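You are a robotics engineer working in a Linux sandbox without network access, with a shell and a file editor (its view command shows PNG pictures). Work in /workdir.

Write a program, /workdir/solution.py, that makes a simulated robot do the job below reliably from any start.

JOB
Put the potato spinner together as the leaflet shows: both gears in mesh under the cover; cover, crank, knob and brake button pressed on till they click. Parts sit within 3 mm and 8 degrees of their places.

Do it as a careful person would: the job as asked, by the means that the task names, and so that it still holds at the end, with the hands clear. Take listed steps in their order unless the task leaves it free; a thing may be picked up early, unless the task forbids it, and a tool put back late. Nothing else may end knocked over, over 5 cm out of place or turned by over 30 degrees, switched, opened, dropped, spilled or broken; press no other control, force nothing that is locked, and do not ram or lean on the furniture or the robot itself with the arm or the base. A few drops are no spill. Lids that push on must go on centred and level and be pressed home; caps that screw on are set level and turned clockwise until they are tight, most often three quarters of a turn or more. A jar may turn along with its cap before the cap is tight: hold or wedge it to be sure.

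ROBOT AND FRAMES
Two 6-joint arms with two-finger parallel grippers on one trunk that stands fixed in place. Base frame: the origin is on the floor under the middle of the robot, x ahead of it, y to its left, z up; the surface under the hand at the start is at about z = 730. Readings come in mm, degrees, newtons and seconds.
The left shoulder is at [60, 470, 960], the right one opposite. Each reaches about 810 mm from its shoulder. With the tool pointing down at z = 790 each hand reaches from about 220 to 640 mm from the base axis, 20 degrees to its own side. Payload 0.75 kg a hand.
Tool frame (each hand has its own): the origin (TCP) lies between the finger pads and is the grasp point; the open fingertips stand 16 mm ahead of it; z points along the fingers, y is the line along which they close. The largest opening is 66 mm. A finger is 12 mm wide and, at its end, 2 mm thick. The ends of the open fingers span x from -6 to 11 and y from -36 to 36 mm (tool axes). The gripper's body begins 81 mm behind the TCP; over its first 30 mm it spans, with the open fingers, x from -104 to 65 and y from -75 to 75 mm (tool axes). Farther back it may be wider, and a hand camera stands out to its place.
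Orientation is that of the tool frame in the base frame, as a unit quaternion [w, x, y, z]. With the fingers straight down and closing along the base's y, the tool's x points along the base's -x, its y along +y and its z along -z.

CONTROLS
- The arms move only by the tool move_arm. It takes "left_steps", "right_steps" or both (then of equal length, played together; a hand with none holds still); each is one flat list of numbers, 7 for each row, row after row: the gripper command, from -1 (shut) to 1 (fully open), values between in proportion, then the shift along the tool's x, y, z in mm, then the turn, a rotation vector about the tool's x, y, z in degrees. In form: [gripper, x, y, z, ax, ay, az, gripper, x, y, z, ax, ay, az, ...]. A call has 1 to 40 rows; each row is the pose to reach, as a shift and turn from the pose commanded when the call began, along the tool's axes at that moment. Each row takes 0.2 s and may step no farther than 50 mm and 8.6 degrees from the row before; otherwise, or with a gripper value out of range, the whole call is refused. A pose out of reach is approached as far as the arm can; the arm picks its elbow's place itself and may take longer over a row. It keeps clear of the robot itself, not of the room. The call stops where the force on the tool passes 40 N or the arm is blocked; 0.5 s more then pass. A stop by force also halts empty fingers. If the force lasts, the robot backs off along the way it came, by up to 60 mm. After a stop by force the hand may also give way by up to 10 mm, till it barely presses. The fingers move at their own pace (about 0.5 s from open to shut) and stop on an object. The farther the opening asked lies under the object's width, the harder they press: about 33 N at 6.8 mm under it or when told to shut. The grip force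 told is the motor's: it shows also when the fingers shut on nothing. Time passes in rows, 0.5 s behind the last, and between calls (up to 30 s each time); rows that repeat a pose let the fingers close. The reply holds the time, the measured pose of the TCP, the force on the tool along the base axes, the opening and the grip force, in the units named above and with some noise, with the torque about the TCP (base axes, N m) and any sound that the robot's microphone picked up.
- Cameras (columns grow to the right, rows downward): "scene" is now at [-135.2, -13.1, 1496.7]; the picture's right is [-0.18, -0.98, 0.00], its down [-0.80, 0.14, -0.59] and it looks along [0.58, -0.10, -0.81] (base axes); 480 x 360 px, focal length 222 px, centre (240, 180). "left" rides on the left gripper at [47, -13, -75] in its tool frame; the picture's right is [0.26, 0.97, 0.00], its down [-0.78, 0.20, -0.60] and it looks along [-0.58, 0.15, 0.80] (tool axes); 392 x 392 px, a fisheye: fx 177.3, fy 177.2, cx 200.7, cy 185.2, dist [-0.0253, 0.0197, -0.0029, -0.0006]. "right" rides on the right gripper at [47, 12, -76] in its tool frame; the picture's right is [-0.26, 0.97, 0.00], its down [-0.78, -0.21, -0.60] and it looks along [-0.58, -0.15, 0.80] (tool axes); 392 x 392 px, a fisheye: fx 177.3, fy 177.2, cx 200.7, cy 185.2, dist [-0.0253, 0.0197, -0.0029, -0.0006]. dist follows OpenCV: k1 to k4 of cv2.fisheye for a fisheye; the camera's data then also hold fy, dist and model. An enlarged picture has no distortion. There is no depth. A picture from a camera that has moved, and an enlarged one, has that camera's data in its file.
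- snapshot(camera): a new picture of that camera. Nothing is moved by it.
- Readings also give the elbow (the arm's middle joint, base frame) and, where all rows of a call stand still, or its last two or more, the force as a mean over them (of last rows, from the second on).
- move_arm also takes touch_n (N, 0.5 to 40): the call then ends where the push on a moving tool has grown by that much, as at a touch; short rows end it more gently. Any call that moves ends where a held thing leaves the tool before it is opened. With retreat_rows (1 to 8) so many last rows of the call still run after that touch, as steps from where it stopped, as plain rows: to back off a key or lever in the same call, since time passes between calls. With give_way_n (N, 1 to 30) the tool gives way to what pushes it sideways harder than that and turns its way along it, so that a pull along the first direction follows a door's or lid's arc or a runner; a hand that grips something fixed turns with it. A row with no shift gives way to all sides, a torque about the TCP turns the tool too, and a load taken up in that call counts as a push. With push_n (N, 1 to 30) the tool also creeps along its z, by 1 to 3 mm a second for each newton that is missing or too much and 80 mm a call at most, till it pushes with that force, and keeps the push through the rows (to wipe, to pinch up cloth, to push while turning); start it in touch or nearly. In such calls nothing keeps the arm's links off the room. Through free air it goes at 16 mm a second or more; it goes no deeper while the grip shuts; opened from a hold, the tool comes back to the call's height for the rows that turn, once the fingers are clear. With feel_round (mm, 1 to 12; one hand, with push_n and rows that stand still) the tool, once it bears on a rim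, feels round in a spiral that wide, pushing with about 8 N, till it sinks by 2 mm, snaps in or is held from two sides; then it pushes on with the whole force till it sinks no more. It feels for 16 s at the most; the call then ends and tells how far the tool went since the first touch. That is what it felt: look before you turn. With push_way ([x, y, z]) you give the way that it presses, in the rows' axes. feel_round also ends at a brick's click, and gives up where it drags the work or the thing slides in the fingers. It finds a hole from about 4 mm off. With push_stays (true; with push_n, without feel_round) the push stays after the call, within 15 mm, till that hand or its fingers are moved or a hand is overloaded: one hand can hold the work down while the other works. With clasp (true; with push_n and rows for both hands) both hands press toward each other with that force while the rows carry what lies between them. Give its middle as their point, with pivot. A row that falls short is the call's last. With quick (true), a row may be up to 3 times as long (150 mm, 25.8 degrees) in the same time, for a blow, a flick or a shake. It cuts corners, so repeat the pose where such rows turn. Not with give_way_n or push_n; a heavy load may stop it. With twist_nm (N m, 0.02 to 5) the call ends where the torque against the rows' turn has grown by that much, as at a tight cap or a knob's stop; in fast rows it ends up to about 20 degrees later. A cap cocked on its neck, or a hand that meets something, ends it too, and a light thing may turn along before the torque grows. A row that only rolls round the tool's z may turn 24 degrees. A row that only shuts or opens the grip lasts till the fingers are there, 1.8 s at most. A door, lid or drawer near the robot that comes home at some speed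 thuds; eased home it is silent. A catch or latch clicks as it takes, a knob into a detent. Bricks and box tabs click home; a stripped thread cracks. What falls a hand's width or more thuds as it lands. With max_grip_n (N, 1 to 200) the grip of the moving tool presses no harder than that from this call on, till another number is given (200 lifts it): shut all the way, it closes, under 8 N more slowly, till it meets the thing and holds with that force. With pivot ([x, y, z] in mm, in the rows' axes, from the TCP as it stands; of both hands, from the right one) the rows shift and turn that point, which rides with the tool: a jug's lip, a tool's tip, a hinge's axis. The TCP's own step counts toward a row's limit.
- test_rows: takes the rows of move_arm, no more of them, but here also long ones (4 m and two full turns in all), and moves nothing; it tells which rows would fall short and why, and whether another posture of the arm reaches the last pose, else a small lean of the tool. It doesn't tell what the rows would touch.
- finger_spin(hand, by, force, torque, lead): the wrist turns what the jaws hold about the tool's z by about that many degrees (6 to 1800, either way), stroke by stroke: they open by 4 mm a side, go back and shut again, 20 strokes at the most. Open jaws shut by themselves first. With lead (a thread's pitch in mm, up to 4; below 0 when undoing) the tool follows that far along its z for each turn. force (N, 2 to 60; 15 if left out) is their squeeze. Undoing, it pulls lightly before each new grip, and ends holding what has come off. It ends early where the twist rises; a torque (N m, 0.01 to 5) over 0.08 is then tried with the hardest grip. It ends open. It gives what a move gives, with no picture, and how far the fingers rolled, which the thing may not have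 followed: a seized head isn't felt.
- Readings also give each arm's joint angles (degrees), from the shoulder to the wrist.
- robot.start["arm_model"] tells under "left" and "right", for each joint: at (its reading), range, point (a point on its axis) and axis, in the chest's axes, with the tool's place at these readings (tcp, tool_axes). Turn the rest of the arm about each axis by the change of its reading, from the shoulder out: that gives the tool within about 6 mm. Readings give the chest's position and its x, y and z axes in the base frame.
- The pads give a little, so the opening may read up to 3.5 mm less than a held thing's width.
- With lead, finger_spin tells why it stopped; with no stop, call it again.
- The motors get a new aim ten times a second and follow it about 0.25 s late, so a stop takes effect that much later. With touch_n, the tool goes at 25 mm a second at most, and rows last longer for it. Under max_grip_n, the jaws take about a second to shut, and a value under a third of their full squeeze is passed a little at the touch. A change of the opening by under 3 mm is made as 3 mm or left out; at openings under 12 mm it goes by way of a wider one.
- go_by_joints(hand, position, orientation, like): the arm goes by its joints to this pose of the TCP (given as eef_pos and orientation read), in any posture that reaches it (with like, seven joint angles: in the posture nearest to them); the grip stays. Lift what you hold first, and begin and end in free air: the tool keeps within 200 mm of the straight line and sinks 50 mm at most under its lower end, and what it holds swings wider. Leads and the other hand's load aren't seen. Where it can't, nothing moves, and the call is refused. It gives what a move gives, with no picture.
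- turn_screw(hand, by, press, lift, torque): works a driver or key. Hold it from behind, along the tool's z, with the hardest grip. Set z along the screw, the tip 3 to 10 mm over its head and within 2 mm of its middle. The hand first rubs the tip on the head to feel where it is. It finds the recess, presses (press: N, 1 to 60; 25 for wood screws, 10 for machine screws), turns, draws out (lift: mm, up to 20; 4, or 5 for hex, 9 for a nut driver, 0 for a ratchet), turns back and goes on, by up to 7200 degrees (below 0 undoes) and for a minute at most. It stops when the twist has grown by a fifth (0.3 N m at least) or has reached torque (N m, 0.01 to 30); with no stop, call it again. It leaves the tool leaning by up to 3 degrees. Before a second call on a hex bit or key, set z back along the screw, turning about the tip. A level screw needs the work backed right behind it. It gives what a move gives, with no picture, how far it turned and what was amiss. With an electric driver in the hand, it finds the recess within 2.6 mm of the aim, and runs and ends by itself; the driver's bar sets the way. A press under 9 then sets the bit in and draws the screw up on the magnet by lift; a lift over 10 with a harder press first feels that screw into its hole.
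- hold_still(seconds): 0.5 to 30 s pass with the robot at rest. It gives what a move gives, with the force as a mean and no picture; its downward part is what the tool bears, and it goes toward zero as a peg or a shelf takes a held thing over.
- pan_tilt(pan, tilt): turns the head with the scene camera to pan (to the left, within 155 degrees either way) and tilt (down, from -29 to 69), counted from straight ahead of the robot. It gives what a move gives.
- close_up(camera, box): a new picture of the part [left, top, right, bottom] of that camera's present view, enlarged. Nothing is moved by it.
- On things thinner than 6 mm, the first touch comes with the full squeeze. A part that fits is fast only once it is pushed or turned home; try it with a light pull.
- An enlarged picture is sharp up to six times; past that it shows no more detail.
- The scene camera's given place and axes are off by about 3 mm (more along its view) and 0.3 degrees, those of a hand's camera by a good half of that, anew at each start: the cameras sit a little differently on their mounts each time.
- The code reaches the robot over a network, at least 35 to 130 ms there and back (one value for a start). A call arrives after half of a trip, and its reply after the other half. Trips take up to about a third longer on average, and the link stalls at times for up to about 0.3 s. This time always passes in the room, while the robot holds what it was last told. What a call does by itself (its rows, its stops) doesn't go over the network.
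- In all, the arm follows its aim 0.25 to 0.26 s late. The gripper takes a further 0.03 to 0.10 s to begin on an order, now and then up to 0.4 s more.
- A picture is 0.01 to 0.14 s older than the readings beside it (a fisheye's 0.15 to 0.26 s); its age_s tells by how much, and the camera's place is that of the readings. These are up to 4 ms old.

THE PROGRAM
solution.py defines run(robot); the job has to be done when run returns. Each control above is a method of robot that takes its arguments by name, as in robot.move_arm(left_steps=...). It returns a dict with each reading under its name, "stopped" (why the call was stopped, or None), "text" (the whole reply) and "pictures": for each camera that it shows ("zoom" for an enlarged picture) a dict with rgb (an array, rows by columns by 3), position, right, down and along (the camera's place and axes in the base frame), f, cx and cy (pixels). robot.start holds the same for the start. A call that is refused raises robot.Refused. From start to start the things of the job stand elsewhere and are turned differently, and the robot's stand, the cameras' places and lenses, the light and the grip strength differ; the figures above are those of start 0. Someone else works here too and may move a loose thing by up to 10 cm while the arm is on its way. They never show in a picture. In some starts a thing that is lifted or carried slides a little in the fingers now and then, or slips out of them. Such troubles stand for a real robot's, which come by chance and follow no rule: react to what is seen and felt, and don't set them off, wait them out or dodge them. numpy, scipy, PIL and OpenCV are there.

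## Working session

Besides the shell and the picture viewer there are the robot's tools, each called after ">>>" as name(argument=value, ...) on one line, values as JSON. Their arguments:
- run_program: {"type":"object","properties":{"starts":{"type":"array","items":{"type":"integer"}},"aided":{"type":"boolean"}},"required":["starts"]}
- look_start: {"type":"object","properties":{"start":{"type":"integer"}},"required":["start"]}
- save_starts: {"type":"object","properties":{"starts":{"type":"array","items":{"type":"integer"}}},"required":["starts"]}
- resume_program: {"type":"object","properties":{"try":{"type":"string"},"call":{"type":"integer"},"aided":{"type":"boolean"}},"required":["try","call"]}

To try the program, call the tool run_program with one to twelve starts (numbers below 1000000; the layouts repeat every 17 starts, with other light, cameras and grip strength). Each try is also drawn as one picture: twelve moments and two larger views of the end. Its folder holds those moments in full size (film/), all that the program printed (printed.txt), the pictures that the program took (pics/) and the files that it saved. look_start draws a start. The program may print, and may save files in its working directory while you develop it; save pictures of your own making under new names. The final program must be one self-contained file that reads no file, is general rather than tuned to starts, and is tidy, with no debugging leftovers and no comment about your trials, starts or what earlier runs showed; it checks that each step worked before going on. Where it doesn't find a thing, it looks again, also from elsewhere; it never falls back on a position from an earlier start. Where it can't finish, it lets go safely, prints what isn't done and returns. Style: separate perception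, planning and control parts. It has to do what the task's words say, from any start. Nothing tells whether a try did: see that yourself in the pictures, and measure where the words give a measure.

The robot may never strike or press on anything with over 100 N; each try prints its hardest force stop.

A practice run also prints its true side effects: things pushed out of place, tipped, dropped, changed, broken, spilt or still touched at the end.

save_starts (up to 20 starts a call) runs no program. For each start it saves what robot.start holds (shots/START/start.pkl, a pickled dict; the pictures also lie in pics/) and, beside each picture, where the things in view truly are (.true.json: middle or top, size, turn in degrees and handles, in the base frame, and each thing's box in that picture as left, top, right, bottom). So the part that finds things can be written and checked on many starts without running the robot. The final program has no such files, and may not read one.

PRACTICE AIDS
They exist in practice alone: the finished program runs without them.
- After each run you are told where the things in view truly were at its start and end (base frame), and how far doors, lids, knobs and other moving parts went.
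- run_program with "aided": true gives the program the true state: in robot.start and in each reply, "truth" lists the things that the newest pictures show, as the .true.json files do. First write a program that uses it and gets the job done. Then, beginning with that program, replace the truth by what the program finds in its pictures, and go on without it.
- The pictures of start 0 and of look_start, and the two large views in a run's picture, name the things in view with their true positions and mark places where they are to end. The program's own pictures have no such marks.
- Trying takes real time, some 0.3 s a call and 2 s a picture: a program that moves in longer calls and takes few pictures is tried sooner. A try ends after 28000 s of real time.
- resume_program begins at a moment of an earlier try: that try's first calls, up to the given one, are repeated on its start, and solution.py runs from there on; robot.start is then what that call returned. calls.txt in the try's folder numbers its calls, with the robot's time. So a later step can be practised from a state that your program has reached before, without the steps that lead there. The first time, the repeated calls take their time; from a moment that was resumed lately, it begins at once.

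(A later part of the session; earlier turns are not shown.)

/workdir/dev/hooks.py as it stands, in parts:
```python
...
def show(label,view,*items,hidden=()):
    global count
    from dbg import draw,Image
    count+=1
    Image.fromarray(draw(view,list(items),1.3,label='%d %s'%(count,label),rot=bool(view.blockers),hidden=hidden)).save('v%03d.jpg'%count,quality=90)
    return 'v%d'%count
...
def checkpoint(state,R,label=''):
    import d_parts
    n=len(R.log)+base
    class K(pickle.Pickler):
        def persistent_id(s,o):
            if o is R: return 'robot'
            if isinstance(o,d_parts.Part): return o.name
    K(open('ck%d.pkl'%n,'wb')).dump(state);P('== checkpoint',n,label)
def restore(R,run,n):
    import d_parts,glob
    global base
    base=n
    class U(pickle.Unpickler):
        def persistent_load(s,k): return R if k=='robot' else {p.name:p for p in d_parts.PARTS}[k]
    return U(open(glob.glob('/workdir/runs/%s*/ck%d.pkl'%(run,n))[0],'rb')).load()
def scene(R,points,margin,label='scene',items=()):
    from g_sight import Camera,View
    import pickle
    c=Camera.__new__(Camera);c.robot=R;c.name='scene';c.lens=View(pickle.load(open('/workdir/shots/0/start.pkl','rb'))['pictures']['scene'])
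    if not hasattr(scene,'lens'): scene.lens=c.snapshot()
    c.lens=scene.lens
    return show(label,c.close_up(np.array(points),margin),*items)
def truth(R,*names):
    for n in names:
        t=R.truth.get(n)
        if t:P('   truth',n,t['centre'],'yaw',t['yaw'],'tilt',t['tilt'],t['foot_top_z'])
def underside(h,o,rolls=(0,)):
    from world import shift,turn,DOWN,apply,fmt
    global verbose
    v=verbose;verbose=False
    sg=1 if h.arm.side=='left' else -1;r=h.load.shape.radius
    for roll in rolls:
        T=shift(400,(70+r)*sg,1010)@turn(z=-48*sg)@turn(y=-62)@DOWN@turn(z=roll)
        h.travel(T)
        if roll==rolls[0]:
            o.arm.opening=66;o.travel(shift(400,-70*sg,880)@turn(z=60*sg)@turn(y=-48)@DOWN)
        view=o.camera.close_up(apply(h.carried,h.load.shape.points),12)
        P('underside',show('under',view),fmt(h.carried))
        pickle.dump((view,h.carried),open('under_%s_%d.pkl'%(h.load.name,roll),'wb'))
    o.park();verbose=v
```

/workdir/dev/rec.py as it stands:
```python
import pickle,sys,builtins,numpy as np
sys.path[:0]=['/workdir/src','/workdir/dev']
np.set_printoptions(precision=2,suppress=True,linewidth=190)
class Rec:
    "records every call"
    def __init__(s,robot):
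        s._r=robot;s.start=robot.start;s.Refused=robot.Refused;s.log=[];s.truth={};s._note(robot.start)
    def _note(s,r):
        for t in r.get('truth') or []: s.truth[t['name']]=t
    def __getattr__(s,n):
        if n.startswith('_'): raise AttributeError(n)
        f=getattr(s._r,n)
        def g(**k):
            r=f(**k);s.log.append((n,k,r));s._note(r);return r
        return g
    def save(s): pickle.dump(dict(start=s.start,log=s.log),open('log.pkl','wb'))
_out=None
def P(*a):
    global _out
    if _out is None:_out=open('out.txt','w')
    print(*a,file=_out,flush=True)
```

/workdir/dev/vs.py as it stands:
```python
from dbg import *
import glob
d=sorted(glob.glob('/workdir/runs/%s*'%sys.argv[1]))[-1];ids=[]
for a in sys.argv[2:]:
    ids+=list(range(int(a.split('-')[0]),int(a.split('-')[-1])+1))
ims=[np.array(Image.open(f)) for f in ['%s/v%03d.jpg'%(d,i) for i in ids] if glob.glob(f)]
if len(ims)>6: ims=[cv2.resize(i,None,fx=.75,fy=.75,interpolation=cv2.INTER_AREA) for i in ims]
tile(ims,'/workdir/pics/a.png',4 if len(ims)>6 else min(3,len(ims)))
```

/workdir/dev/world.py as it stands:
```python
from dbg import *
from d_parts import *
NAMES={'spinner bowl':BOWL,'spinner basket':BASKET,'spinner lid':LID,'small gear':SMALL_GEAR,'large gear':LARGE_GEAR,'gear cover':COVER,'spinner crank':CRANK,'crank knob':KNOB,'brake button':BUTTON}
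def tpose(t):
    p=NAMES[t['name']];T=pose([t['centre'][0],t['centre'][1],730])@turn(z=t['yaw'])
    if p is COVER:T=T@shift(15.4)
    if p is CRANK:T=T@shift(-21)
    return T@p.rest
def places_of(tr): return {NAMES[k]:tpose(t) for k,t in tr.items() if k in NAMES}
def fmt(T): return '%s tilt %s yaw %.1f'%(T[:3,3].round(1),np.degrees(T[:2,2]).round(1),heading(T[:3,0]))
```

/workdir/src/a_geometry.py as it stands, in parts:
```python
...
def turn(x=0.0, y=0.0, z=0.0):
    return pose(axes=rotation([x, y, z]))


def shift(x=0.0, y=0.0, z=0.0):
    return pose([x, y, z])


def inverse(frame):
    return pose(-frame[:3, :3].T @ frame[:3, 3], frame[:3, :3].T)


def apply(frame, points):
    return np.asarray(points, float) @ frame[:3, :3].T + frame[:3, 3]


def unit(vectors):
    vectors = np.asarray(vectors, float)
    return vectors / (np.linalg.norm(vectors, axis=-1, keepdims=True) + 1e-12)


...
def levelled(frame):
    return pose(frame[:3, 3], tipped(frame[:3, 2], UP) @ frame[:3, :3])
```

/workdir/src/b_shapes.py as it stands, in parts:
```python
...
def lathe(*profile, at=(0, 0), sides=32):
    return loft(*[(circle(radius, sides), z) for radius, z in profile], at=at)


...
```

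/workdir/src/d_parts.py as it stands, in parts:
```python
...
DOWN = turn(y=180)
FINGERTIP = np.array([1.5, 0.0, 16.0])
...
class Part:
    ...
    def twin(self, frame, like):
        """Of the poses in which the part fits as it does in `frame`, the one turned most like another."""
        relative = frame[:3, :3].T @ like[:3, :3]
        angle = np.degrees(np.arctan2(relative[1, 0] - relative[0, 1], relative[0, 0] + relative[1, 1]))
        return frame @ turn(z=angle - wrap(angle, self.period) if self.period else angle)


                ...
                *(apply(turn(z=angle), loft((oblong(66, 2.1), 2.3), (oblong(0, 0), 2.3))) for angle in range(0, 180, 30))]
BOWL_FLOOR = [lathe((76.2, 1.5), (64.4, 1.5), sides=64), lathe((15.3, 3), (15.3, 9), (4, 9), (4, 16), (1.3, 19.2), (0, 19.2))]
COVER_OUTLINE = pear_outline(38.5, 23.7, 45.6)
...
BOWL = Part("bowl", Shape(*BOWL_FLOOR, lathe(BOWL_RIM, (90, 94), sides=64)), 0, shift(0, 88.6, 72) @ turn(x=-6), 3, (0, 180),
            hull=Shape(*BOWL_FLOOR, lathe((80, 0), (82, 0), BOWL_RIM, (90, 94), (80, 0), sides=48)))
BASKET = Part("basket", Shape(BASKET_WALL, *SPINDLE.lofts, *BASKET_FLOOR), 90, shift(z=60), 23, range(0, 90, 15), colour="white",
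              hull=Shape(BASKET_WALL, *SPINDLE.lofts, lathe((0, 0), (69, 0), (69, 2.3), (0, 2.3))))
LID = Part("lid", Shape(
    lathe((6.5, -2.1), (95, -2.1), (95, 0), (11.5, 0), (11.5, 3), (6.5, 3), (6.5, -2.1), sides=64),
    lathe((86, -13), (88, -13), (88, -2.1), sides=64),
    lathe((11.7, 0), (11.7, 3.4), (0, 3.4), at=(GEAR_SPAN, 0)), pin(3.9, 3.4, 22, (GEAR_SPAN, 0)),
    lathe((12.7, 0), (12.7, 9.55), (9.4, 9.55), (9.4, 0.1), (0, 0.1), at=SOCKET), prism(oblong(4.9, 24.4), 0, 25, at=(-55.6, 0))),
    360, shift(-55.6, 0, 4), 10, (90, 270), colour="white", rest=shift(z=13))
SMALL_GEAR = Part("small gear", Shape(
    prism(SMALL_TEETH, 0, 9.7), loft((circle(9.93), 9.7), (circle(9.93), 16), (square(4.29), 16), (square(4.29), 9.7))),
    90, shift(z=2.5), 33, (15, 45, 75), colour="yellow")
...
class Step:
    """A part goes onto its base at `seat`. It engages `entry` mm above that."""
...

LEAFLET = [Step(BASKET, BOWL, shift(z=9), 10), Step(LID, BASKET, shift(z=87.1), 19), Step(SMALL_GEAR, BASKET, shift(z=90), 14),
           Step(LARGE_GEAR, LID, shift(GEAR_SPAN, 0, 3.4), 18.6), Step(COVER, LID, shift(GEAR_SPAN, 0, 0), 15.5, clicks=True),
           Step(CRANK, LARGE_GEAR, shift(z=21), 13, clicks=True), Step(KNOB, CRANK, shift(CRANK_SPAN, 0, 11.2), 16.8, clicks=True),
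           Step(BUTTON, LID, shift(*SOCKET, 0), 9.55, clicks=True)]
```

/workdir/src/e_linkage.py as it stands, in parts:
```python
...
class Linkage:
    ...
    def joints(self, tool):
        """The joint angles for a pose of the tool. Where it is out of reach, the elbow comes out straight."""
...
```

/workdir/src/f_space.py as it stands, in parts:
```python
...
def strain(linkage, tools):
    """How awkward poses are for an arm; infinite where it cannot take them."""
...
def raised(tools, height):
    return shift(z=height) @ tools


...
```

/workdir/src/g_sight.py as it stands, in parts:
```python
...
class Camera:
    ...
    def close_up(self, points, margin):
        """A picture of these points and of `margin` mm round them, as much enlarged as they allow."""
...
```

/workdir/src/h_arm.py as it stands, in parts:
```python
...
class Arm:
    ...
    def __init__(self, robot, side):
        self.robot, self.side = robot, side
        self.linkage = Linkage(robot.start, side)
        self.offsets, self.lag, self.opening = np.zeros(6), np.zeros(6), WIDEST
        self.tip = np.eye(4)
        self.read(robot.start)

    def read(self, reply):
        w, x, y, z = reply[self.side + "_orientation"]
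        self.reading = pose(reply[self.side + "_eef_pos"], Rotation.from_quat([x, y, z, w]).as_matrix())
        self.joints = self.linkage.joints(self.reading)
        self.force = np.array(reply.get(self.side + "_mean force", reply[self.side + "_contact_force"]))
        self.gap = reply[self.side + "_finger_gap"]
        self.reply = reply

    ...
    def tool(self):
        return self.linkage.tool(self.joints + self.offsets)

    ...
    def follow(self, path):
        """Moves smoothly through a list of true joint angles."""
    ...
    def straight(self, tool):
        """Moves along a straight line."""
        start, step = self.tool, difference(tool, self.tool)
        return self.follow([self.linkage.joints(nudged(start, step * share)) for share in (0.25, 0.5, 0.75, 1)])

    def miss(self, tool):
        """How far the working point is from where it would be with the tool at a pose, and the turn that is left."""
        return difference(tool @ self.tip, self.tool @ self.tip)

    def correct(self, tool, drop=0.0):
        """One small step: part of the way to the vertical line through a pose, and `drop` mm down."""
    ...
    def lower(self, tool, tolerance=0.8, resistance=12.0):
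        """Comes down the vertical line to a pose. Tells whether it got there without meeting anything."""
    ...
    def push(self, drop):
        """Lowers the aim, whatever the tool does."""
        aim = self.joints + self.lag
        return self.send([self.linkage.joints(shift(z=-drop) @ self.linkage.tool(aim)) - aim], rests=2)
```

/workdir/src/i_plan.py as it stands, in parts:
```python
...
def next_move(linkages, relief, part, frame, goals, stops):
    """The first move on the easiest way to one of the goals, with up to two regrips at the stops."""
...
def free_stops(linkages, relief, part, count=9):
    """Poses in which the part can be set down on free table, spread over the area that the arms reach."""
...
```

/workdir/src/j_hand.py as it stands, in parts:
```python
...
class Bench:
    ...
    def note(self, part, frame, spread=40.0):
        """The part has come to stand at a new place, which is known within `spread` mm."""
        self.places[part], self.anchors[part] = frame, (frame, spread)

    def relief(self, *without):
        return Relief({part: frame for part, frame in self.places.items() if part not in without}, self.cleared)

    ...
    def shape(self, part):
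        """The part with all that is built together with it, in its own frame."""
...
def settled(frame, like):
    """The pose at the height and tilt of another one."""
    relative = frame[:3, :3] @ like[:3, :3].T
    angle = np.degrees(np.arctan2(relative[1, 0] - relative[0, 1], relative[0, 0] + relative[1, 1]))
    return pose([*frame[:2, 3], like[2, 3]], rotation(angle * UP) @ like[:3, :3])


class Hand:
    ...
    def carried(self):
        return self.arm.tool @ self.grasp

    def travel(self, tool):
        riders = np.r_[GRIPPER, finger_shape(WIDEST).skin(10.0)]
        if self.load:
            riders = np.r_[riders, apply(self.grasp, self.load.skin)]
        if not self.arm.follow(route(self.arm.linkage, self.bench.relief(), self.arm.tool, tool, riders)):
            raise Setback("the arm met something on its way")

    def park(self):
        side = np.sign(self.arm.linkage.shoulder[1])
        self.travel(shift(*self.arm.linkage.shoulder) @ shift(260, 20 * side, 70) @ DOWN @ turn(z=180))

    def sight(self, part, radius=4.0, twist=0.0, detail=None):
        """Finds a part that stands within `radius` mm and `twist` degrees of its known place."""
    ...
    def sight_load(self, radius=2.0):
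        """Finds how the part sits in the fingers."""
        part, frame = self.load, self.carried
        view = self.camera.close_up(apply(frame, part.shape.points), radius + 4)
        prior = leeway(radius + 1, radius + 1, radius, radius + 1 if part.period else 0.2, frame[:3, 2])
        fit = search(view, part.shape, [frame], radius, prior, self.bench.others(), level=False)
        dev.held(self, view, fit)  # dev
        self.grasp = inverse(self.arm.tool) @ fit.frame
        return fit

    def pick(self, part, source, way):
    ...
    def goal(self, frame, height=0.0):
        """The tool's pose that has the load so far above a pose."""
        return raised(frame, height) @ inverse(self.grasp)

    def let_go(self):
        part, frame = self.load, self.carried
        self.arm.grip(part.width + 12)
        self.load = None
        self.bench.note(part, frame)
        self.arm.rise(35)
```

```bash
cd /workdir && python - <<'E'
s=open('/workdir/src/d_parts.py').read()
s=s.replace("lathe((76.2, 1.5), (64.4, 1.5), sides=64), lathe((15.3, 3), (15.3, 9), (4, 9), (4, 16), (1.3, 19.2), (0, 19.2))","lathe((76.2, 2.5), (64.4, 2.5), sides=64), lathe((15.2, 5), (15.2, 11), (4, 11), (4, 18), (1.3, 21.2), (0, 21.2))")
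s=s.replace("Step(BASKET, BOWL, shift(z=9), 10), Step(LID, BASKET, shift(z=87.1), 19)","Step(BASKET, BOWL, shift(z=11), 10), Step(LID, BASKET, shift(z=85.1), 21)")
open('/workdir/src/d_parts.py','w').write(s)
s=open('/workdir/src/j_hand.py').read()
s=s.replace("        self.grasp = inverse(self.arm.tool) @ fit.frame\n","        self.grasp = self.arm.tip = inverse(self.arm.tool) @ fit.frame\n")
s=s.replace("        self.load = None\n        self.bench.note","        self.load, self.arm.tip = None, shift(*FINGERTIP)\n        self.bench.note")
s=s.replace("        if len(fit","        if len(fit")
open('/workdir/src/j_hand.py','w').write(s)
s=open('/workdir/src/h_arm.py').read()
s=s.replace("self.tip = np.eye(4)","self.tip = shift(*FINGERTIP)")
open('/workdir/src/h_arm.py','w').write(s)
E
cat > dev/ex.py <<'E'
from rec import *
from j_hand import *
from world import *
def seat_of(B,step,like):
    nominal=B.places[step.base]@step.seat
    return step.part.twin(levelled(nominal),like)
def take(R,B,H,step,under=True,preview=False):
    L={s:h.arm.linkage for s,h in H.items()};p=step.part
    for k in range(3):
        rel=B.relief(p)
        m=next_move(L,rel,p,B.places[p],[levelled(B.places[step.base]@step.seat)],free_stops(L,rel,p));P('MOVE',p.name,m.side,m.final,'%.1f'%m.cost,fmt(m.source@m.hold),'>',fmt(m.goal@m.hold))
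        h=H[m.side];o=[x for x in H.values() if x is not h][0]
        if abs(o.arm.tool[1,3])<440:o.park()
        if preview and m.final:
            h.arm.opening=66;h.travel(raised(m.goal@m.hold,40));h.sight(step.base,6,6)
        h.pick(p,m.source,m.hold)
        if m.final:break
        h.travel(h.goal(m.goal,30));h.sight_load();h.arm.lower(h.goal(m.goal,-8),resistance=6);P(fmt(h.carried));h.let_go();B.note(p,settled(B.places[p],m.goal))
    if under:dev.underside(h,o)
    return h,m
def approach(R,B,h,m,step,look=True):
    base=LID if LID in B.built else step.base
    h.travel(h.goal(seat_of(B,step,m.goal),step.entry+45));h.sight_load()
    if look:h.sight(base,6)
    h.arm.lower(h.goal(seat_of(B,step,m.goal),step.entry+10))
    if look:h.sight(base)
    h.sight_load()
def down(R,B,h,m,step,force=8):
    S=seat_of(B,step,m.goal);a=h.arm;dev.verbose=False
    for i in range(40):
        a.correct(h.goal(S),2.5);d=a.miss(h.goal(S));P('   miss',d.round(1),'F',a.force.round(0))
        if a.force[2]>force or a.reply['stopped']:break
def finish(R,B,h,m,step):
    p=step.part;h.sight_load();P(dev.scene(R,[h.carried[:3,3]],70))
    h.arm.push(-h.arm.force[2]/2.2);h.let_go();nominal=B.places[step.base]@step.seat
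    B.note(p,settled(p.twin(B.places[p],nominal),nominal));h.sight(LID if LID in B.built else step.base);h.sight(p)
    P('REL',fmt(inverse(B.places[step.base])@B.places[p]));B.built.append(p)
    dev.truth(R,*[k for k,v in NAMES.items() if v in B.built])
E
cat > solution.py <<'E'
import sys; sys.path.insert(0,'/workdir/dev')
from ex import *
def run(robot):
    R=Rec(robot);B,H=dev.restore(R,'015',167)
    for h in H.values():h.arm.tip=shift(*FINGERTIP);h.arm.read(R.start)
    B.places[BASKET]=BASKET.twin(B.places[BASKET],turn(z=130));B.places[BOWL]=levelled(B.places[BASKET])@shift(z=-11)
    B.note(BASKET,settled(B.places[BASKET],shift(z=741)))
    try:
        for step in LEAFLET[1:4]:
            h,m=take(R,B,H,step,preview=step.part is LID)
            approach(R,B,h,m,step,look=step.part is not LID)
            dev.checkpoint((B,H,m),R)
            down(R,B,h,m,step);finish(R,B,h,m,step)
            B.note(LID,settled(B.places[LID],shift(z=826.1))) if step.part is LID else 0
            dev.checkpoint((B,H),R)
    finally: R.save()
E
```

```text
(no output)
```

>>> resume_program(try="runs/015_start0", call=167, aided=true)

```text
start 0: the program crashed; ended at 501 s after 128 calls; force stops 0; side effects: none; picture: runs/018_start0/film.png
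truly, at the start (base frame, mm): spinner bowl middle [490.0, 43.0, 777.0], turned -91.0 degrees; spinner basket middle [523.0, 249.0, 782.0], turned 83.0 degrees; spinner lid middle [472.0, -266.0, 749.0], turned -7.0 degrees; small gear middle [261.0, -9.0, 738.0], turned 25.0 degrees; large gear middle [300.0, 86.0, 747.0], turned -168.0 degrees; gear cover middle [292.0, 229.0, 742.0], turned 146.0 degrees; spinner crank middle [327.0, -10.0, 744.0], turned 74.0 degrees; crank knob middle [297.0, -224.0, 743.0], turned 121.0 degrees; brake button middle [309.0, -133.0, 742.0], turned -158.0 degrees; yellow silk gerbera middle [335.0, -512.0, 759.0], turned 106.0 degrees
truly, at the end (base frame, mm): spinner bowl middle [463.0, 0.0, 777.0], turned -7.0 degrees; spinner basket middle [463.0, 1.0, 793.0], turned -51.0 degrees; spinner lid middle [464.0, 2.0, 835.0], turned 128.0 degrees; small gear middle [364.0, 210.0, 738.0], turned 3.0 degrees; large gear middle [300.0, 86.0, 747.0], turned -168.0 degrees; gear cover middle [292.0, 229.0, 742.0], turned 146.0 degrees; spinner crank middle [327.0, -10.0, 744.0], turned 74.0 degrees; crank knob middle [297.0, -224.0, 743.0], turned 121.0 degrees; brake button middle [309.0, -133.0, 742.0], turned -158.0 degrees; yellow silk gerbera middle [335.0, -512.0, 759.0], turned 106.0 degrees; yellow silk gerbera middle [445.0, -512.0, 759.0], turned 106.0 degrees; wooden flower rest middle [390.0, -542.0, 746.0], turned -90.0 degrees; yellow silk gerbera middle [280.0, -572.0, 759.0], turned -74.0 degrees; yellow silk gerbera middle [390.0, -572.0, 759.0], turned -74.0 degrees; yellow silk gerbera middle [500.0, -572.0, 759.0], turned -74.0 degrees; spinner leaflet middle [730.0, -78.0, 863.0], turned -94.0 degrees
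Traceback (most recent call last):
  File "solution.py", line 11, in run
    approach(R,B,h,m,step,look=step.part is not LID)
    ~~~~~~~~^^^^^^^^^^^^^^^^^^^^^^^^^^^^^^^^^^^^^^^^
  File "/workdir/dev/ex.py", line 23, in approach
    h.travel(h.goal(seat_of(B,step,m.goal),step.entry+45));h.sight_load()
    ~~~~~~~~^^^^^^^^^^^^^^^^^^^^^^^^^^^^^^^^^^^^^^^^^^^^^^
  File "/workdir/src/j_hand.py", line 72, in travel
    raise Setback("the arm met something on its way")
j_hand.Setback: the arm met something on its way
```

```bash
cd /workdir && cut -c1-170 runs/018_start0/out.txt | grep -v -- '->'; cd dev; python vs.py 018 1-12
```

```text
MOVE lid right True 1.1 [ 417.2 -258.4  764.6] tilt [ -2.3 -19.5] yaw 83.3 > [499.5 -43.8 847.7] tilt [15.  12.7] yaw -139.7
171 r sight basket v1 score 0.75 n 885 [466.8  -1.5 741.9] tilt [0.1 0.3] yaw 128.9 d [ 1.4 -1.7  0.9 -0.3  0.1 -1.4]
174 r sight lid v2 score 0.79 n 190 [ 474.1 -265.5  742.5] tilt [0.2 0.8] yaw -8.9 d [ 1.9  1.8 -0.5 -0.8  0.2 -2.1]
184 r sight lid v3 score 0.72 n 309 [ 474.1 -265.6  742.6] tilt [0.1 0.8] yaw -9.4 d [ 0.4  0.5  0.1 -0.2  0.  -0.4]
down [ 0.31 -0.8  -0.05  0.35 -0.14  0.02] [-4.9 -4.7  3.2]
gap 11.5
199 r held lid v4 score 0.73 n 246 [ 469.3 -268.8  765.4] tilt [0.1 0.8] yaw -8.6 d [-0.7 -0.2  0.7  0.1 -0.4  0.9]
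underside v5 [ 370.3 -115.6 1004.1] tilt [-25.7 -28.9] yaw 139.2
212 r held lid v6 score 0.70 n 242 [465.4  -0.7 896.7] tilt [1.  0.2] yaw 129.7 d [-0.4  2.2 -0.2 -0.4  0.6  0.6]
220 r held lid v7 score 0.70 n 247 [466.4  -0.5 856.9] tilt [ 0.4 -0.1] yaw 128.5 d [-0.  -0.1 -0.4  0.5  0.  -0.1]
== checkpoint 220 
   miss [  0.8  -0.  -27.5   0.   -0.5   0.2] F [-9. -9. -2.]
   miss [ -0.   -1.1 -27.3  -0.2  -0.3   0.2] F [-6. -5.  1.]
   miss [ -1.   -2.  -26.3  -0.5  -0.    0.2] F [-4. -2.  0.]
   miss [ -0.8  -1.8 -23.8  -0.5   0.1   0.1] F [1. 2. 1.]
   miss [  0.5  -0.3 -19.3  -0.4  -0.2   0.1] F [1. 3. 1.]
   miss [ -0.3  -0.8 -18.3  -0.6   0.2   0. ] F [2. 2. 1.]
   miss [ -0.3  -0.3 -17.3  -0.6   0.2   0. ] F [1. 2. 1.]
   miss [ -0.4  -0.3 -15.5  -0.5   0.1   0.2] F [-2. -1.  1.]
   miss [  0.2  -0.  -13.3  -0.4  -0.    0.2] F [-2. -1.  0.]
   miss [ -0.2  -0.2 -11.2  -0.4   0.    0.1] F [1. 1. 2.]
   miss [ 0.3 -0.2 -8.5 -0.4  0.   0.1] F [2. 1. 2.]
   miss [-0.  -0.2 -6.  -0.6  0.1  0.1] F [1. 1. 2.]
   miss [ 0.  -0.  -3.6 -0.6  0.1 -0. ] F [2. 0. 3.]
   miss [ 0.3 -0.3 -2.  -0.5 -0.  -0. ] F [-2. -2.  3.]
   miss [-1.4 -0.4 -0.8 -0.7  0.4  0.3] F [-0.  1.  5.]
   miss [-1.6 -0.3 -0.5 -0.7  0.4  0.3] F [-2. -4.  5.]
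   miss [-1.7 -0.4 -0.3 -0.5  0.5  0.4] F [-7. -8.  5.]
   miss [-1.8 -0.5 -0.2 -0.3  0.4  0.3] F [-8. -8.  8.]
   miss [-1.8 -0.5 -0.2 -0.3  0.4  0.3] F [-2. -3. 11.]
240 r held lid v8 score 0.69 n 215 [470.    0.7 827.9] tilt [ 1.2 -0.2] yaw 130.1 d [ 1.1  1.2  1.  -0.1  1.6  1.6]
v9
252 r sight basket v10 score 0.67 n 26 [468.    0.9 740.8] tilt [0.4 0. ] yaw 127.1 d [ 1.   2.2 -0.8  0.2  0.3 -1.7]
253 r sight lid v11 score 0.69 n 270 [468.4   0.4 827.7] tilt [ 0.1 -0.3] yaw 128.2 d [-1.6 -0.4  0.9  0.6  0.  -1.9]
REL [-0.3  0.5 86.7] tilt [-0.   0.4] yaw 1.2
   truth spinner bowl [463.0, 0.0, 777.0] yaw -7.0 tilt 0 [730.0, 824.0]
   truth spinner basket [463.0, 1.0, 793.0] yaw -51.0 tilt 0 [741.0, 845.0]
   truth spinner lid [464.0, 2.0, 835.0] yaw 128.0 tilt 0 [816.0, 854.0]
== checkpoint 253 
MOVE small gear left True 3.5 [263.1 -10.2 750.1] tilt [-14.8 -12.8] yaw 40.8 > [466.7   2.4 850.9] tilt [ 15.5 -12. ] yaw 142.1
261 l sight small gear v12 score 0.77 n 598 [262.5 -10.8 729.9] tilt [-0.3 -0.1] yaw 25.5 d [ 1.2  1.  -0.1  0.1 -0.3 -0.3]
268 l sight small gear v13 score 0.74 n 857 [262.3 -10.8 729.5] tilt [-0.4 -0.2] yaw 25.6 d [ 0.2  0.2 -0.4  0.1 -0.2  0. ]
down [ 0.81 -0.29 -0.6  -0.33 -0.23  0.17] [-4.5  7.1  2.4]
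gap 32.0
282 l held small gear v14 score 0.74 n 484 [261.2  -8.8 755. ] tilt [-0.2 -0.3] yaw 25.4 d [-0.6  2.   0.1  0.3  0.2 -0.1]
underside v15 [402.9  75.1 998.9] tilt [-25.4  28.8] yaw 112.1
    295 l heard: thud stopped in row 13 (left hand): the held thing left the tool; the commanded pose is now the measured one
```

View /workdir/pics/a.png

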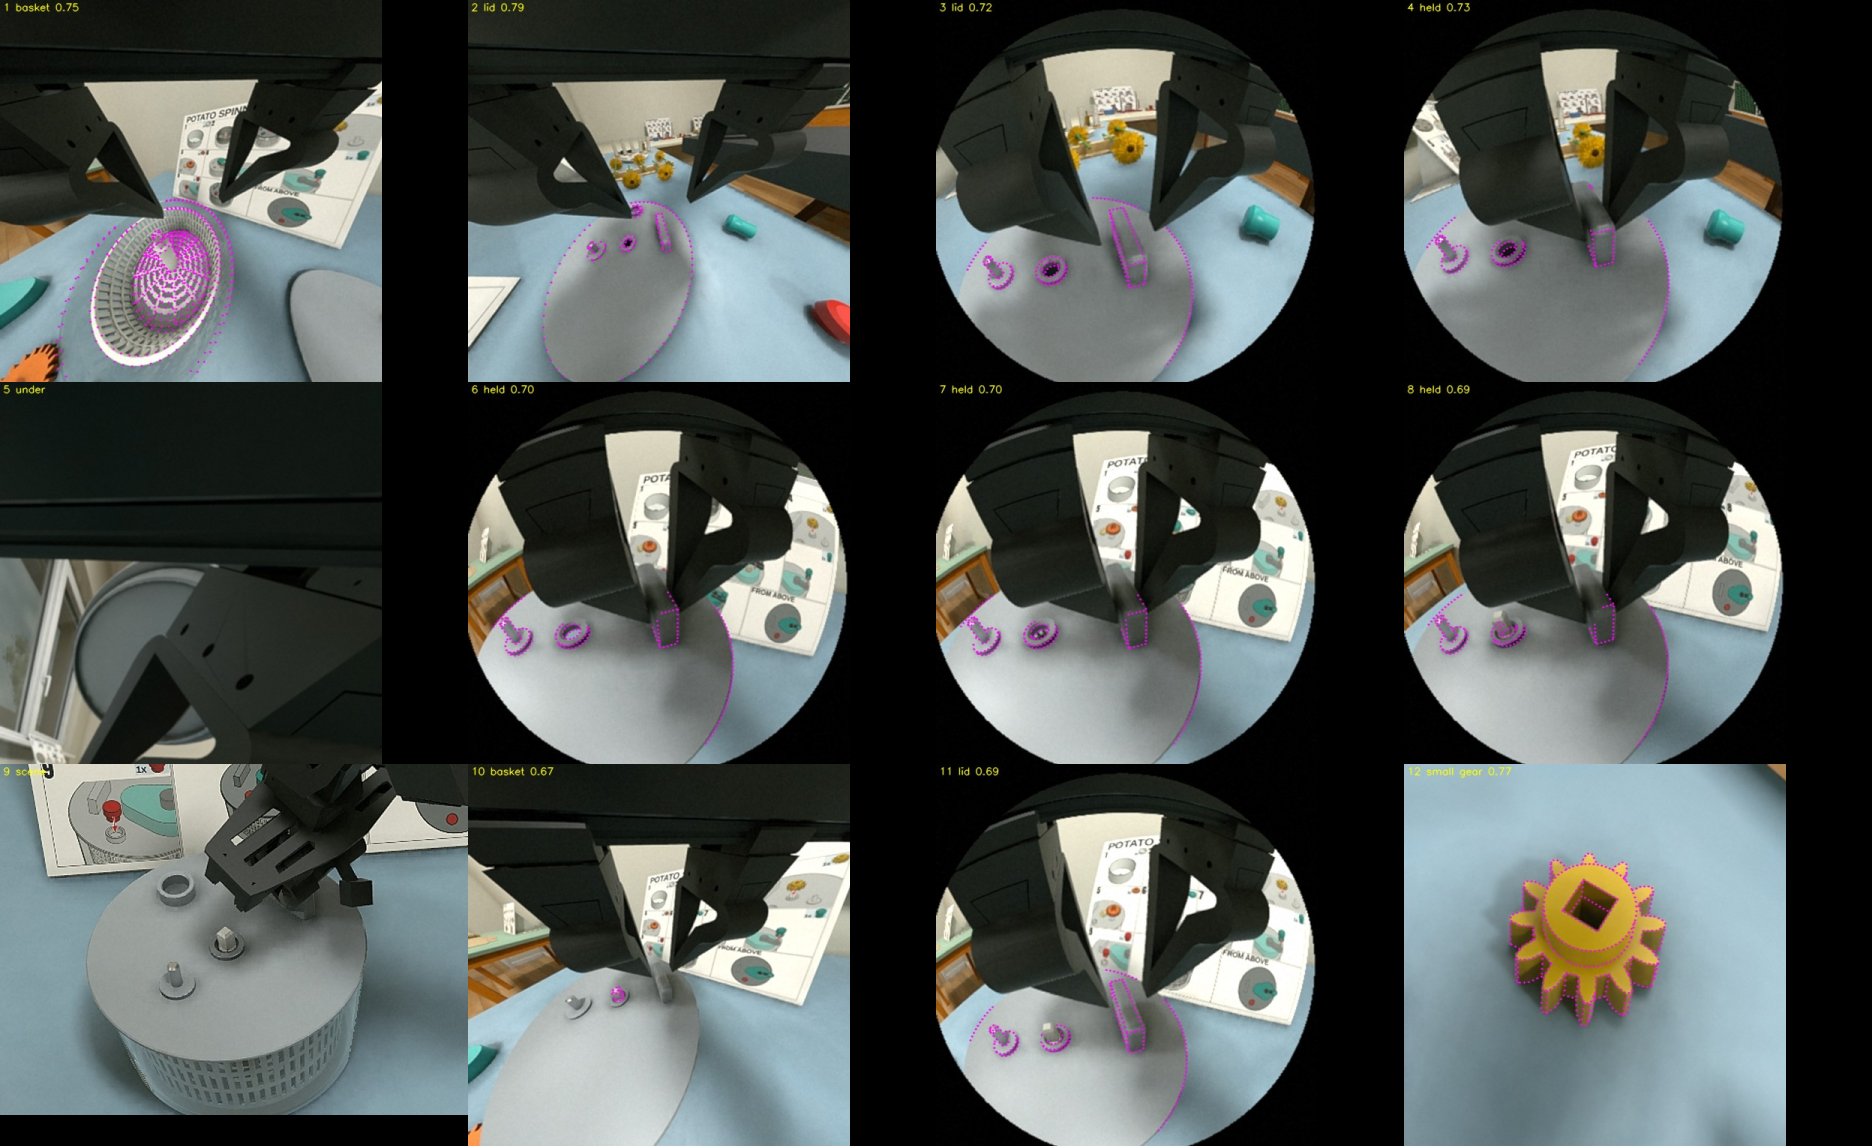

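```bash
cd /workdir/dev; python vs.py 018 13-15; python - <<'E'
from rec import *
d=pickle.load(open('/workdir/runs/018_start0/log.pkl','rb'))
for n,k,r in d['log'][-14:]:
    if n=='move_arm':print(list(k)[0],len(list(k.values())[0])//7,r['time_s'],r['left_eef_pos'],r['left_finger_gap'],r['left_grip_force'],r['stopped'],r.get('heard'))
print(r['text'][-400:]);print(r.keys())
E
```

```text
left_steps 20 457.1 [423.3, 60.2, 932.4] 32.0 32.6 None None
left_steps 20 461.6 [391.6, 65.9, 1020.3] 32.0 33.0 None None
left_steps 6 463.4 [377.9, 83.4, 1004.7] 32.0 33.0 None None
right_steps 20 468.2 [377.8, 84.0, 1004.5] 32.0 32.9 None None
right_steps 20 472.7 [377.8, 84.5, 1004.6] 32.0 33.1 None None
right_steps 13 475.9 [377.6, 84.7, 1004.5] 32.0 33.2 None None
right_steps 20 480.6 [377.6, 85.1, 1004.7] 32.0 33.0 None None
right_steps 20 485.2 [377.6, 85.2, 1005.1] 32.0 33.1 None None
right_steps 13 488.4 [377.6, 85.4, 1005.3] 32.0 32.5 None None
left_steps 20 493.0 [516.6, 82.9, 1114.3] 32.0 33.4 None None
left_steps 20 497.6 [487.1, 141.8, 966.6] 32.0 33.2 None None
left_steps 20 501.3 [403.3, 98.0, 936.3] 0.0 24.3 stopped in row 13 (left hand): the held thing left the tool; the commanded pose is now the measured one thud
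oint angles: [-2.9, -17.0, 0.0, 114.4, -2.5, 82.8, 173.4]
right_elbow: [29.0, -467.9, 1264.1]
left joints allow a turn about the tool's z of: [10.0, -330.0]
chest position: [0.2, 0.0, 959.9]
chest axes: [[1.0, 0.0, 0.0], [0.0, 1.0, 0.0], [0.0, 0.0, 1.0]]
head pan, tilt: [-10.3, 54.1]
heard: thud
stopped in row 13 (left hand): the held thing left the tool; the commanded pose is now the measured one
dict_keys(['stopped', 'text', 'time_s', 'left_eef_pos', 'left_orientation', 'left_contact_force', 'left_wrist_torque', 'left_finger_gap', 'left_grip_force', 'left_joint angles', 'left_elbow', 'right_eef_pos', 'right_orientation', 'right_contact_force', 'right_wrist_torque', 'right_finger_gap', 'right_grip_force', 'right_joint angles', 'right_elbow', "left joints allow a turn about the tool's z of", 'chest position', 'chest axes', 'head pan, tilt', 'heard', 'stopped in row 13 (left hand)', 'truth', 'pictures'])
```

View /workdir/pics/a.png

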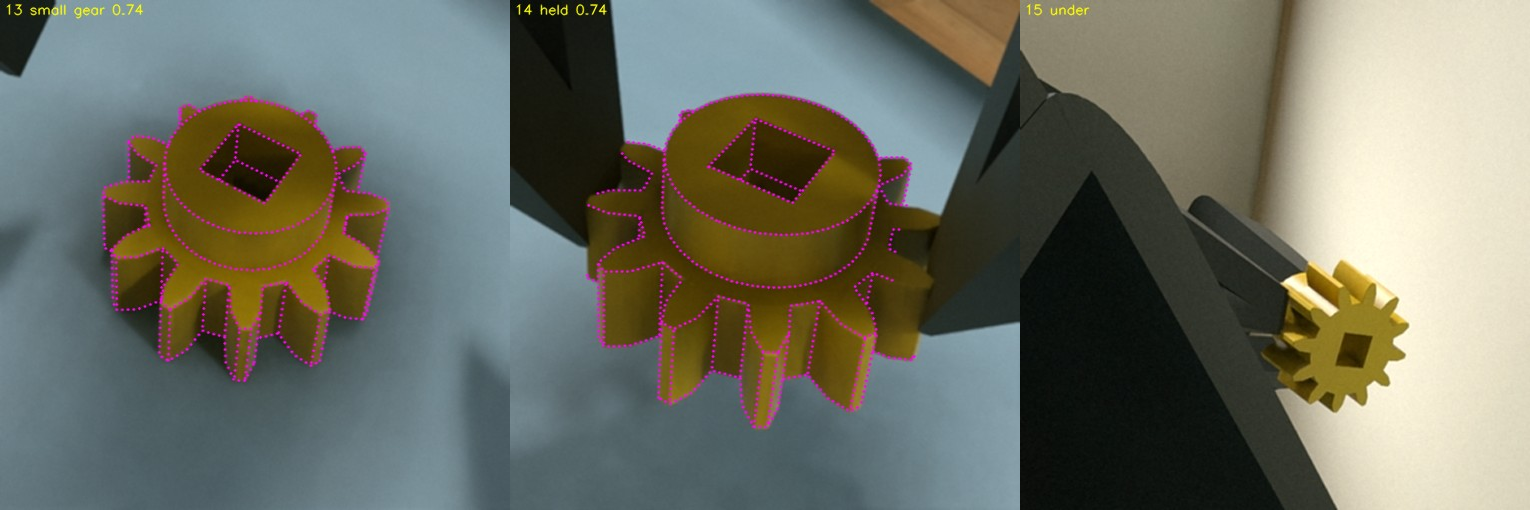

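```bash
cd /workdir && python - <<'E'
s=open('/workdir/dev/hooks.py').read()
s=s[:s.index('def underside')]+'''def underside(h,o):
    from world import shift,turn,DOWN,apply,fmt,unit,UP
    from f_space import strain
    global verbose
    v=verbose;verbose=False;sg=1 if h.arm.side=='left' else -1;back=h.arm.tool;h.arm.straight(shift(z=80)@back);q=h.arm.joints+h.arm.offsets
    C=[shift(390,90*sg,960)@turn(z=az*sg)@turn(y=-l)@DOWN@turn(z=r) for az in(-48,-70) for l in(50,62,70) for r in range(-150,151,30)]
    C=[T for T in C if np.isfinite(strain(h.arm.linkage,T))]
    T=max(C,key=lambda T:-(T@h.grasp)[:3,2]@[0,-sg,0.2]);h.arm.follow([h.arm.linkage.joints(T)])
    c=apply(h.carried,h.load.shape.middle)
    C=[shift(*c)@turn(z=az*sg)@turn(y=-l)@DOWN@shift(30,0,-120) for az in range(50,120,10) for l in range(30,80,5)]
    C=[T for T in C if np.isfinite(strain(o.arm.linkage,T)) and T[2,3]>840]
    T=max(C,key=lambda T:-h.carried[:3,2]@unit(apply(T,[47,0,-75])-c));o.arm.opening=66;o.travel(T)
    view=o.camera.close_up(apply(h.carried,h.load.shape.points),12)
    P('underside',show('under',view),fmt(h.carried))
    pickle.dump((view,h.carried),open('under_%s.pkl'%(h.load.name),'wb'))
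    o.park();h.arm.follow([q]);verbose=v
'''
open('/workdir/dev/hooks.py','w').write(s)
s=open('/workdir/src/d_parts.py').read()
s=s.replace("Step(LID, BASKET, shift(z=85.1), 21)","Step(LID, BASKET, shift(z=87), 21)")
open('/workdir/src/d_parts.py','w').write(s)
E
cat > solution.py <<'E'
import sys; sys.path.insert(0,'/workdir/dev')
from ex import *
def run(robot):
    R=Rec(robot);B,H=dev.restore(R,'018',253)
    B.note(LID,settled(B.places[LID],shift(z=828)))
    try:
        for step in LEAFLET[2:4]:
            h,m=take(R,B,H,step,under=step.part is not SMALL_GEAR)
            approach(R,B,h,m,step,look=step.part is not LID)
            dev.checkpoint((B,H,m),R)
            down(R,B,h,m,step);finish(R,B,h,m,step)
            dev.checkpoint((B,H),R)
    finally: R.save()
E
```

```text
(no output)
```

>>> resume_program(try="runs/018_start0", call=253, aided=true)

```text
start 0: the program crashed; ended at 572 s after 110 calls; force stops 0; side effects: spin wheel is still touched; picture: runs/019_start0/film.png
truly, at the start (base frame, mm): spinner bowl middle [490.0, 43.0, 777.0], turned -91.0 degrees; spinner basket middle [523.0, 249.0, 782.0], turned 83.0 degrees; spinner lid middle [472.0, -266.0, 749.0], turned -7.0 degrees; small gear middle [261.0, -9.0, 738.0], turned 25.0 degrees; large gear middle [300.0, 86.0, 747.0], turned -168.0 degrees; gear cover middle [292.0, 229.0, 742.0], turned 146.0 degrees; spinner crank middle [327.0, -10.0, 744.0], turned 74.0 degrees; crank knob middle [297.0, -224.0, 743.0], turned 121.0 degrees; brake button middle [309.0, -133.0, 742.0], turned -158.0 degrees; yellow silk gerbera middle [335.0, -512.0, 759.0], turned 106.0 degrees
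truly, at the end (base frame, mm): spinner bowl middle [463.0, 0.0, 777.0], turned -7.0 degrees; spinner basket middle [463.0, 1.0, 793.0], turned -51.0 degrees; spinner lid middle [463.0, 0.0, 835.0], turned 129.0 degrees; small gear middle [409.0, 62.0, 837.0], turned -52.0 degrees; large gear middle [417.0, 51.0, 887.0], turned -55.0 degrees; gear cover middle [292.0, 229.0, 742.0], turned 146.0 degrees; spinner crank middle [327.0, -10.0, 744.0], turned 74.0 degrees; crank knob middle [297.0, -224.0, 743.0], turned 121.0 degrees; brake button middle [309.0, -133.0, 742.0], turned -158.0 degrees; yellow silk gerbera middle [335.0, -512.0, 759.0], turned 106.0 degrees; yellow silk gerbera middle [445.0, -512.0, 759.0], turned 106.0 degrees; wooden flower rest middle [390.0, -542.0, 746.0], turned -90.0 degrees; yellow silk gerbera middle [280.0, -572.0, 759.0], turned -74.0 degrees; yellow silk gerbera middle [390.0, -572.0, 759.0], turned -74.0 degrees; spinner leaflet middle [730.0, -78.0, 863.0], turned -94.0 degrees; yellow silk gerbera middle [500.0, -572.0, 759.0], turned -74.0 degrees
Traceback (most recent call last):
  File "solution.py", line 9, in run
    approach(R,B,h,m,step,look=step.part is not LID)
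    ~~~~~~~~^^^^^^^^^^^^^^^^^^^^^^^^^^^^^^^^^^^^^^^^
  File "/workdir/dev/ex.py", line 25, in approach
    h.arm.lower(h.goal(seat_of(B,step,m.goal),step.entry+10))
    ~~~~~~~~~~~^^^^^^^^^^^^^^^^^^^^^^^^^^^^^^^^^^^^^^^^^^^^^^
  File "/workdir/src/h_arm.py", line 104, in lower
    if not self.correct(tool, max(drop, 0)) or self.force[2] > resistance:
           ~~~~~~~~~~~~^^^^^^^^^^^^^^^^^^^^
  File "/workdir/src/h_arm.py", line 94, in correct
    return self.send([change * (row + 1) / count for row in range(count)])
           ~~~~~~~~~^^^^^^^^^^^^^^^^^^^^^^^^^^^^^^^^^^^^^^^^^^^^^^^^^^^^^^
  File "/workdir/src/h_arm.py", line 43, in send
    self.read(self.robot.move_arm(**{self.side + "_steps": [float(value) for value in np.ravel(rows)]}, **options))
              ~~~~~~~~~~~~~~~~~~~^^^^^^^^^^^^^^^^^^^^^^^^^^^^^^^^^^^^^^^^^^^^^^^^^^^^^^^^^^^^^^^^^^^^^^^^^^^^^^^^^
  File "/workdir/dev/rec.py", line 14, in g
    r=f(**k);s.log.append((n,k,r));s._note(r);return r
Refused: steps must be a list of 7 to 280 entries
```

```bash
cd /workdir && cut -c1-170 runs/019_start0/out.txt | grep -v -- '->'; cd dev; python vs.py 019 4-7 9-11 15-19
```

```text
MOVE small gear left True 3.6 [263.1 -10.2 750.1] tilt [-14.8 -12.8] yaw 40.8 > [466.7   2.4 850.9] tilt [ 15.5 -12. ] yaw 142.1
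261 l sight small gear v1 score 0.77 n 604 [262.7 -11.1 730.2] tilt [-0.3 -0.1] yaw 25.5 d [ 1.4  0.7  0.2  0.1 -0.3 -0.2]
268 l sight small gear v2 score 0.75 n 859 [262.2 -10.9 729.4] tilt [-0.4 -0.2] yaw 25.6 d [-0.1  0.4 -0.9  0.1 -0.2  0. ]
down [ 0.61 -0.08  2.25 -0.24  0.01 -0.15] [-4.4  7.8  2.7]
gap 32.0
284 l held small gear v3 score 0.75 n 472 [261.5 -13.6 752.8] tilt [-0.4  0.7] yaw 25.5 d [-1.1  0.3  0.5 -0.3  0.4 -0.2]
287 l held small gear v4 score 0.74 n 469 [399.7  70.6 889. ] tilt [0.7 1.3] yaw -54.1 d [-1.3 -0.5  0.3  0.1  0.5 -0.2]
288 l sight lid v5 score 0.75 n 158 [464.3   3.4 825.7] tilt [-0.   0.2] yaw 129.2 d [-4.   2.9 -2.3 -0.2 -0.   0.9]
297 l sight lid v6 score 0.71 n 208 [464.8   3.3 826.7] tilt [-0.1  0.4] yaw 129.0 d [ 0.6 -0.3  0.7 -0.2 -0.1 -0.3]
298 l held small gear v7 score 0.74 n 477 [410.5  66.3 828.5] tilt [-0.1  0.2] yaw -51.6 d [ 0.5 -0.2 -0.3  0.1 -0.1  0.2]
== checkpoint 298 
   miss [ 53.2 -61.5   1.5   0.5   0.5  -0.8] F [ 1. -1. 18.]
300 l held small gear v8 score 0.75 n 474 [411.6  65.4 828.5] tilt [-0.3  0.4] yaw -51.5 d [-0.1 -0.1  0.3  0.1  0.2 -0.1]
v9
316 l sight lid v10 score 0.67 n 156 [464.1   2.2 828. ] tilt [-0.1  0. ] yaw 130.1 d [-0.6 -1.2  1.   0.3  0.   1.2]
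317 l sight small gear v11 score 0.75 n 654 [409.1  63.9 828.9] tilt [-0.2  0.2] yaw 128.8 d [-2.4 -1.7 -0.8  0.2 -0.4  0.3]
REL [82.3  4.5 88.1] tilt [0.4 0.1] yaw -0.2
   truth spinner bowl [463.0, 0.0, 777.0] yaw -7.0 tilt 0 [730.0, 824.0]
   truth spinner basket [463.0, 1.0, 793.0] yaw -51.0 tilt 0 [741.0, 845.0]
   truth spinner lid [463.0, 0.0, 835.0] yaw 129.0 tilt 0 [816.0, 854.0]
   truth small gear [409.0, 62.0, 837.0] yaw -52.0 tilt 0 [828.0, 845.0]
== checkpoint 317 
MOVE large gear left True 0.3 [299.3  85.3 759.6] tilt [9.7 2.2] yaw -167.5 > [434.3  37.5 860.9] tilt [ 6.4 -7.6] yaw 130.2
321 l sight large gear v12 score 0.78 n 686 [299.7  83.9 729.5] tilt [-0.  0.] yaw -167.2 d [-0.  -1.5 -0.5 -0.  -0.   0.3]
330 l sight large gear v13 score 0.78 n 903 [300.1  83.8 729.2] tilt [ 0.1 -0.1] yaw -167.1 d [ 0.5 -0.2 -0.4  0.1  0.1  0. ]
down [-0.6  -0.77 -0.1   0.2   0.5  -0.23] [ 0.6 -0.5  3.1]
gap 18.4
346 l held large gear v14 score 0.74 n 395 [299.7  86.  751.5] tilt [-0.  0.] yaw -166.9 d [ 0.3  1.1  0.2  0.2 -0.2 -0. ]
underside v15 [398.1  59.8 960.7] tilt [-14.   54.4] yaw -146.3
361 l held large gear v16 score 0.74 n 765 [415.6  53.3 869.6] tilt [ 2.1 -2.5] yaw -53.9 d [-1.4  2.1 -3.7  2.3  1.4  0.1]
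362 l sight lid v17 score 0.68 n 245 [463.1   2.8 826.1] tilt [0.3 0.2] yaw 130.4 d [-1.   0.5 -1.8 -0.2  0.3  0.2]
```

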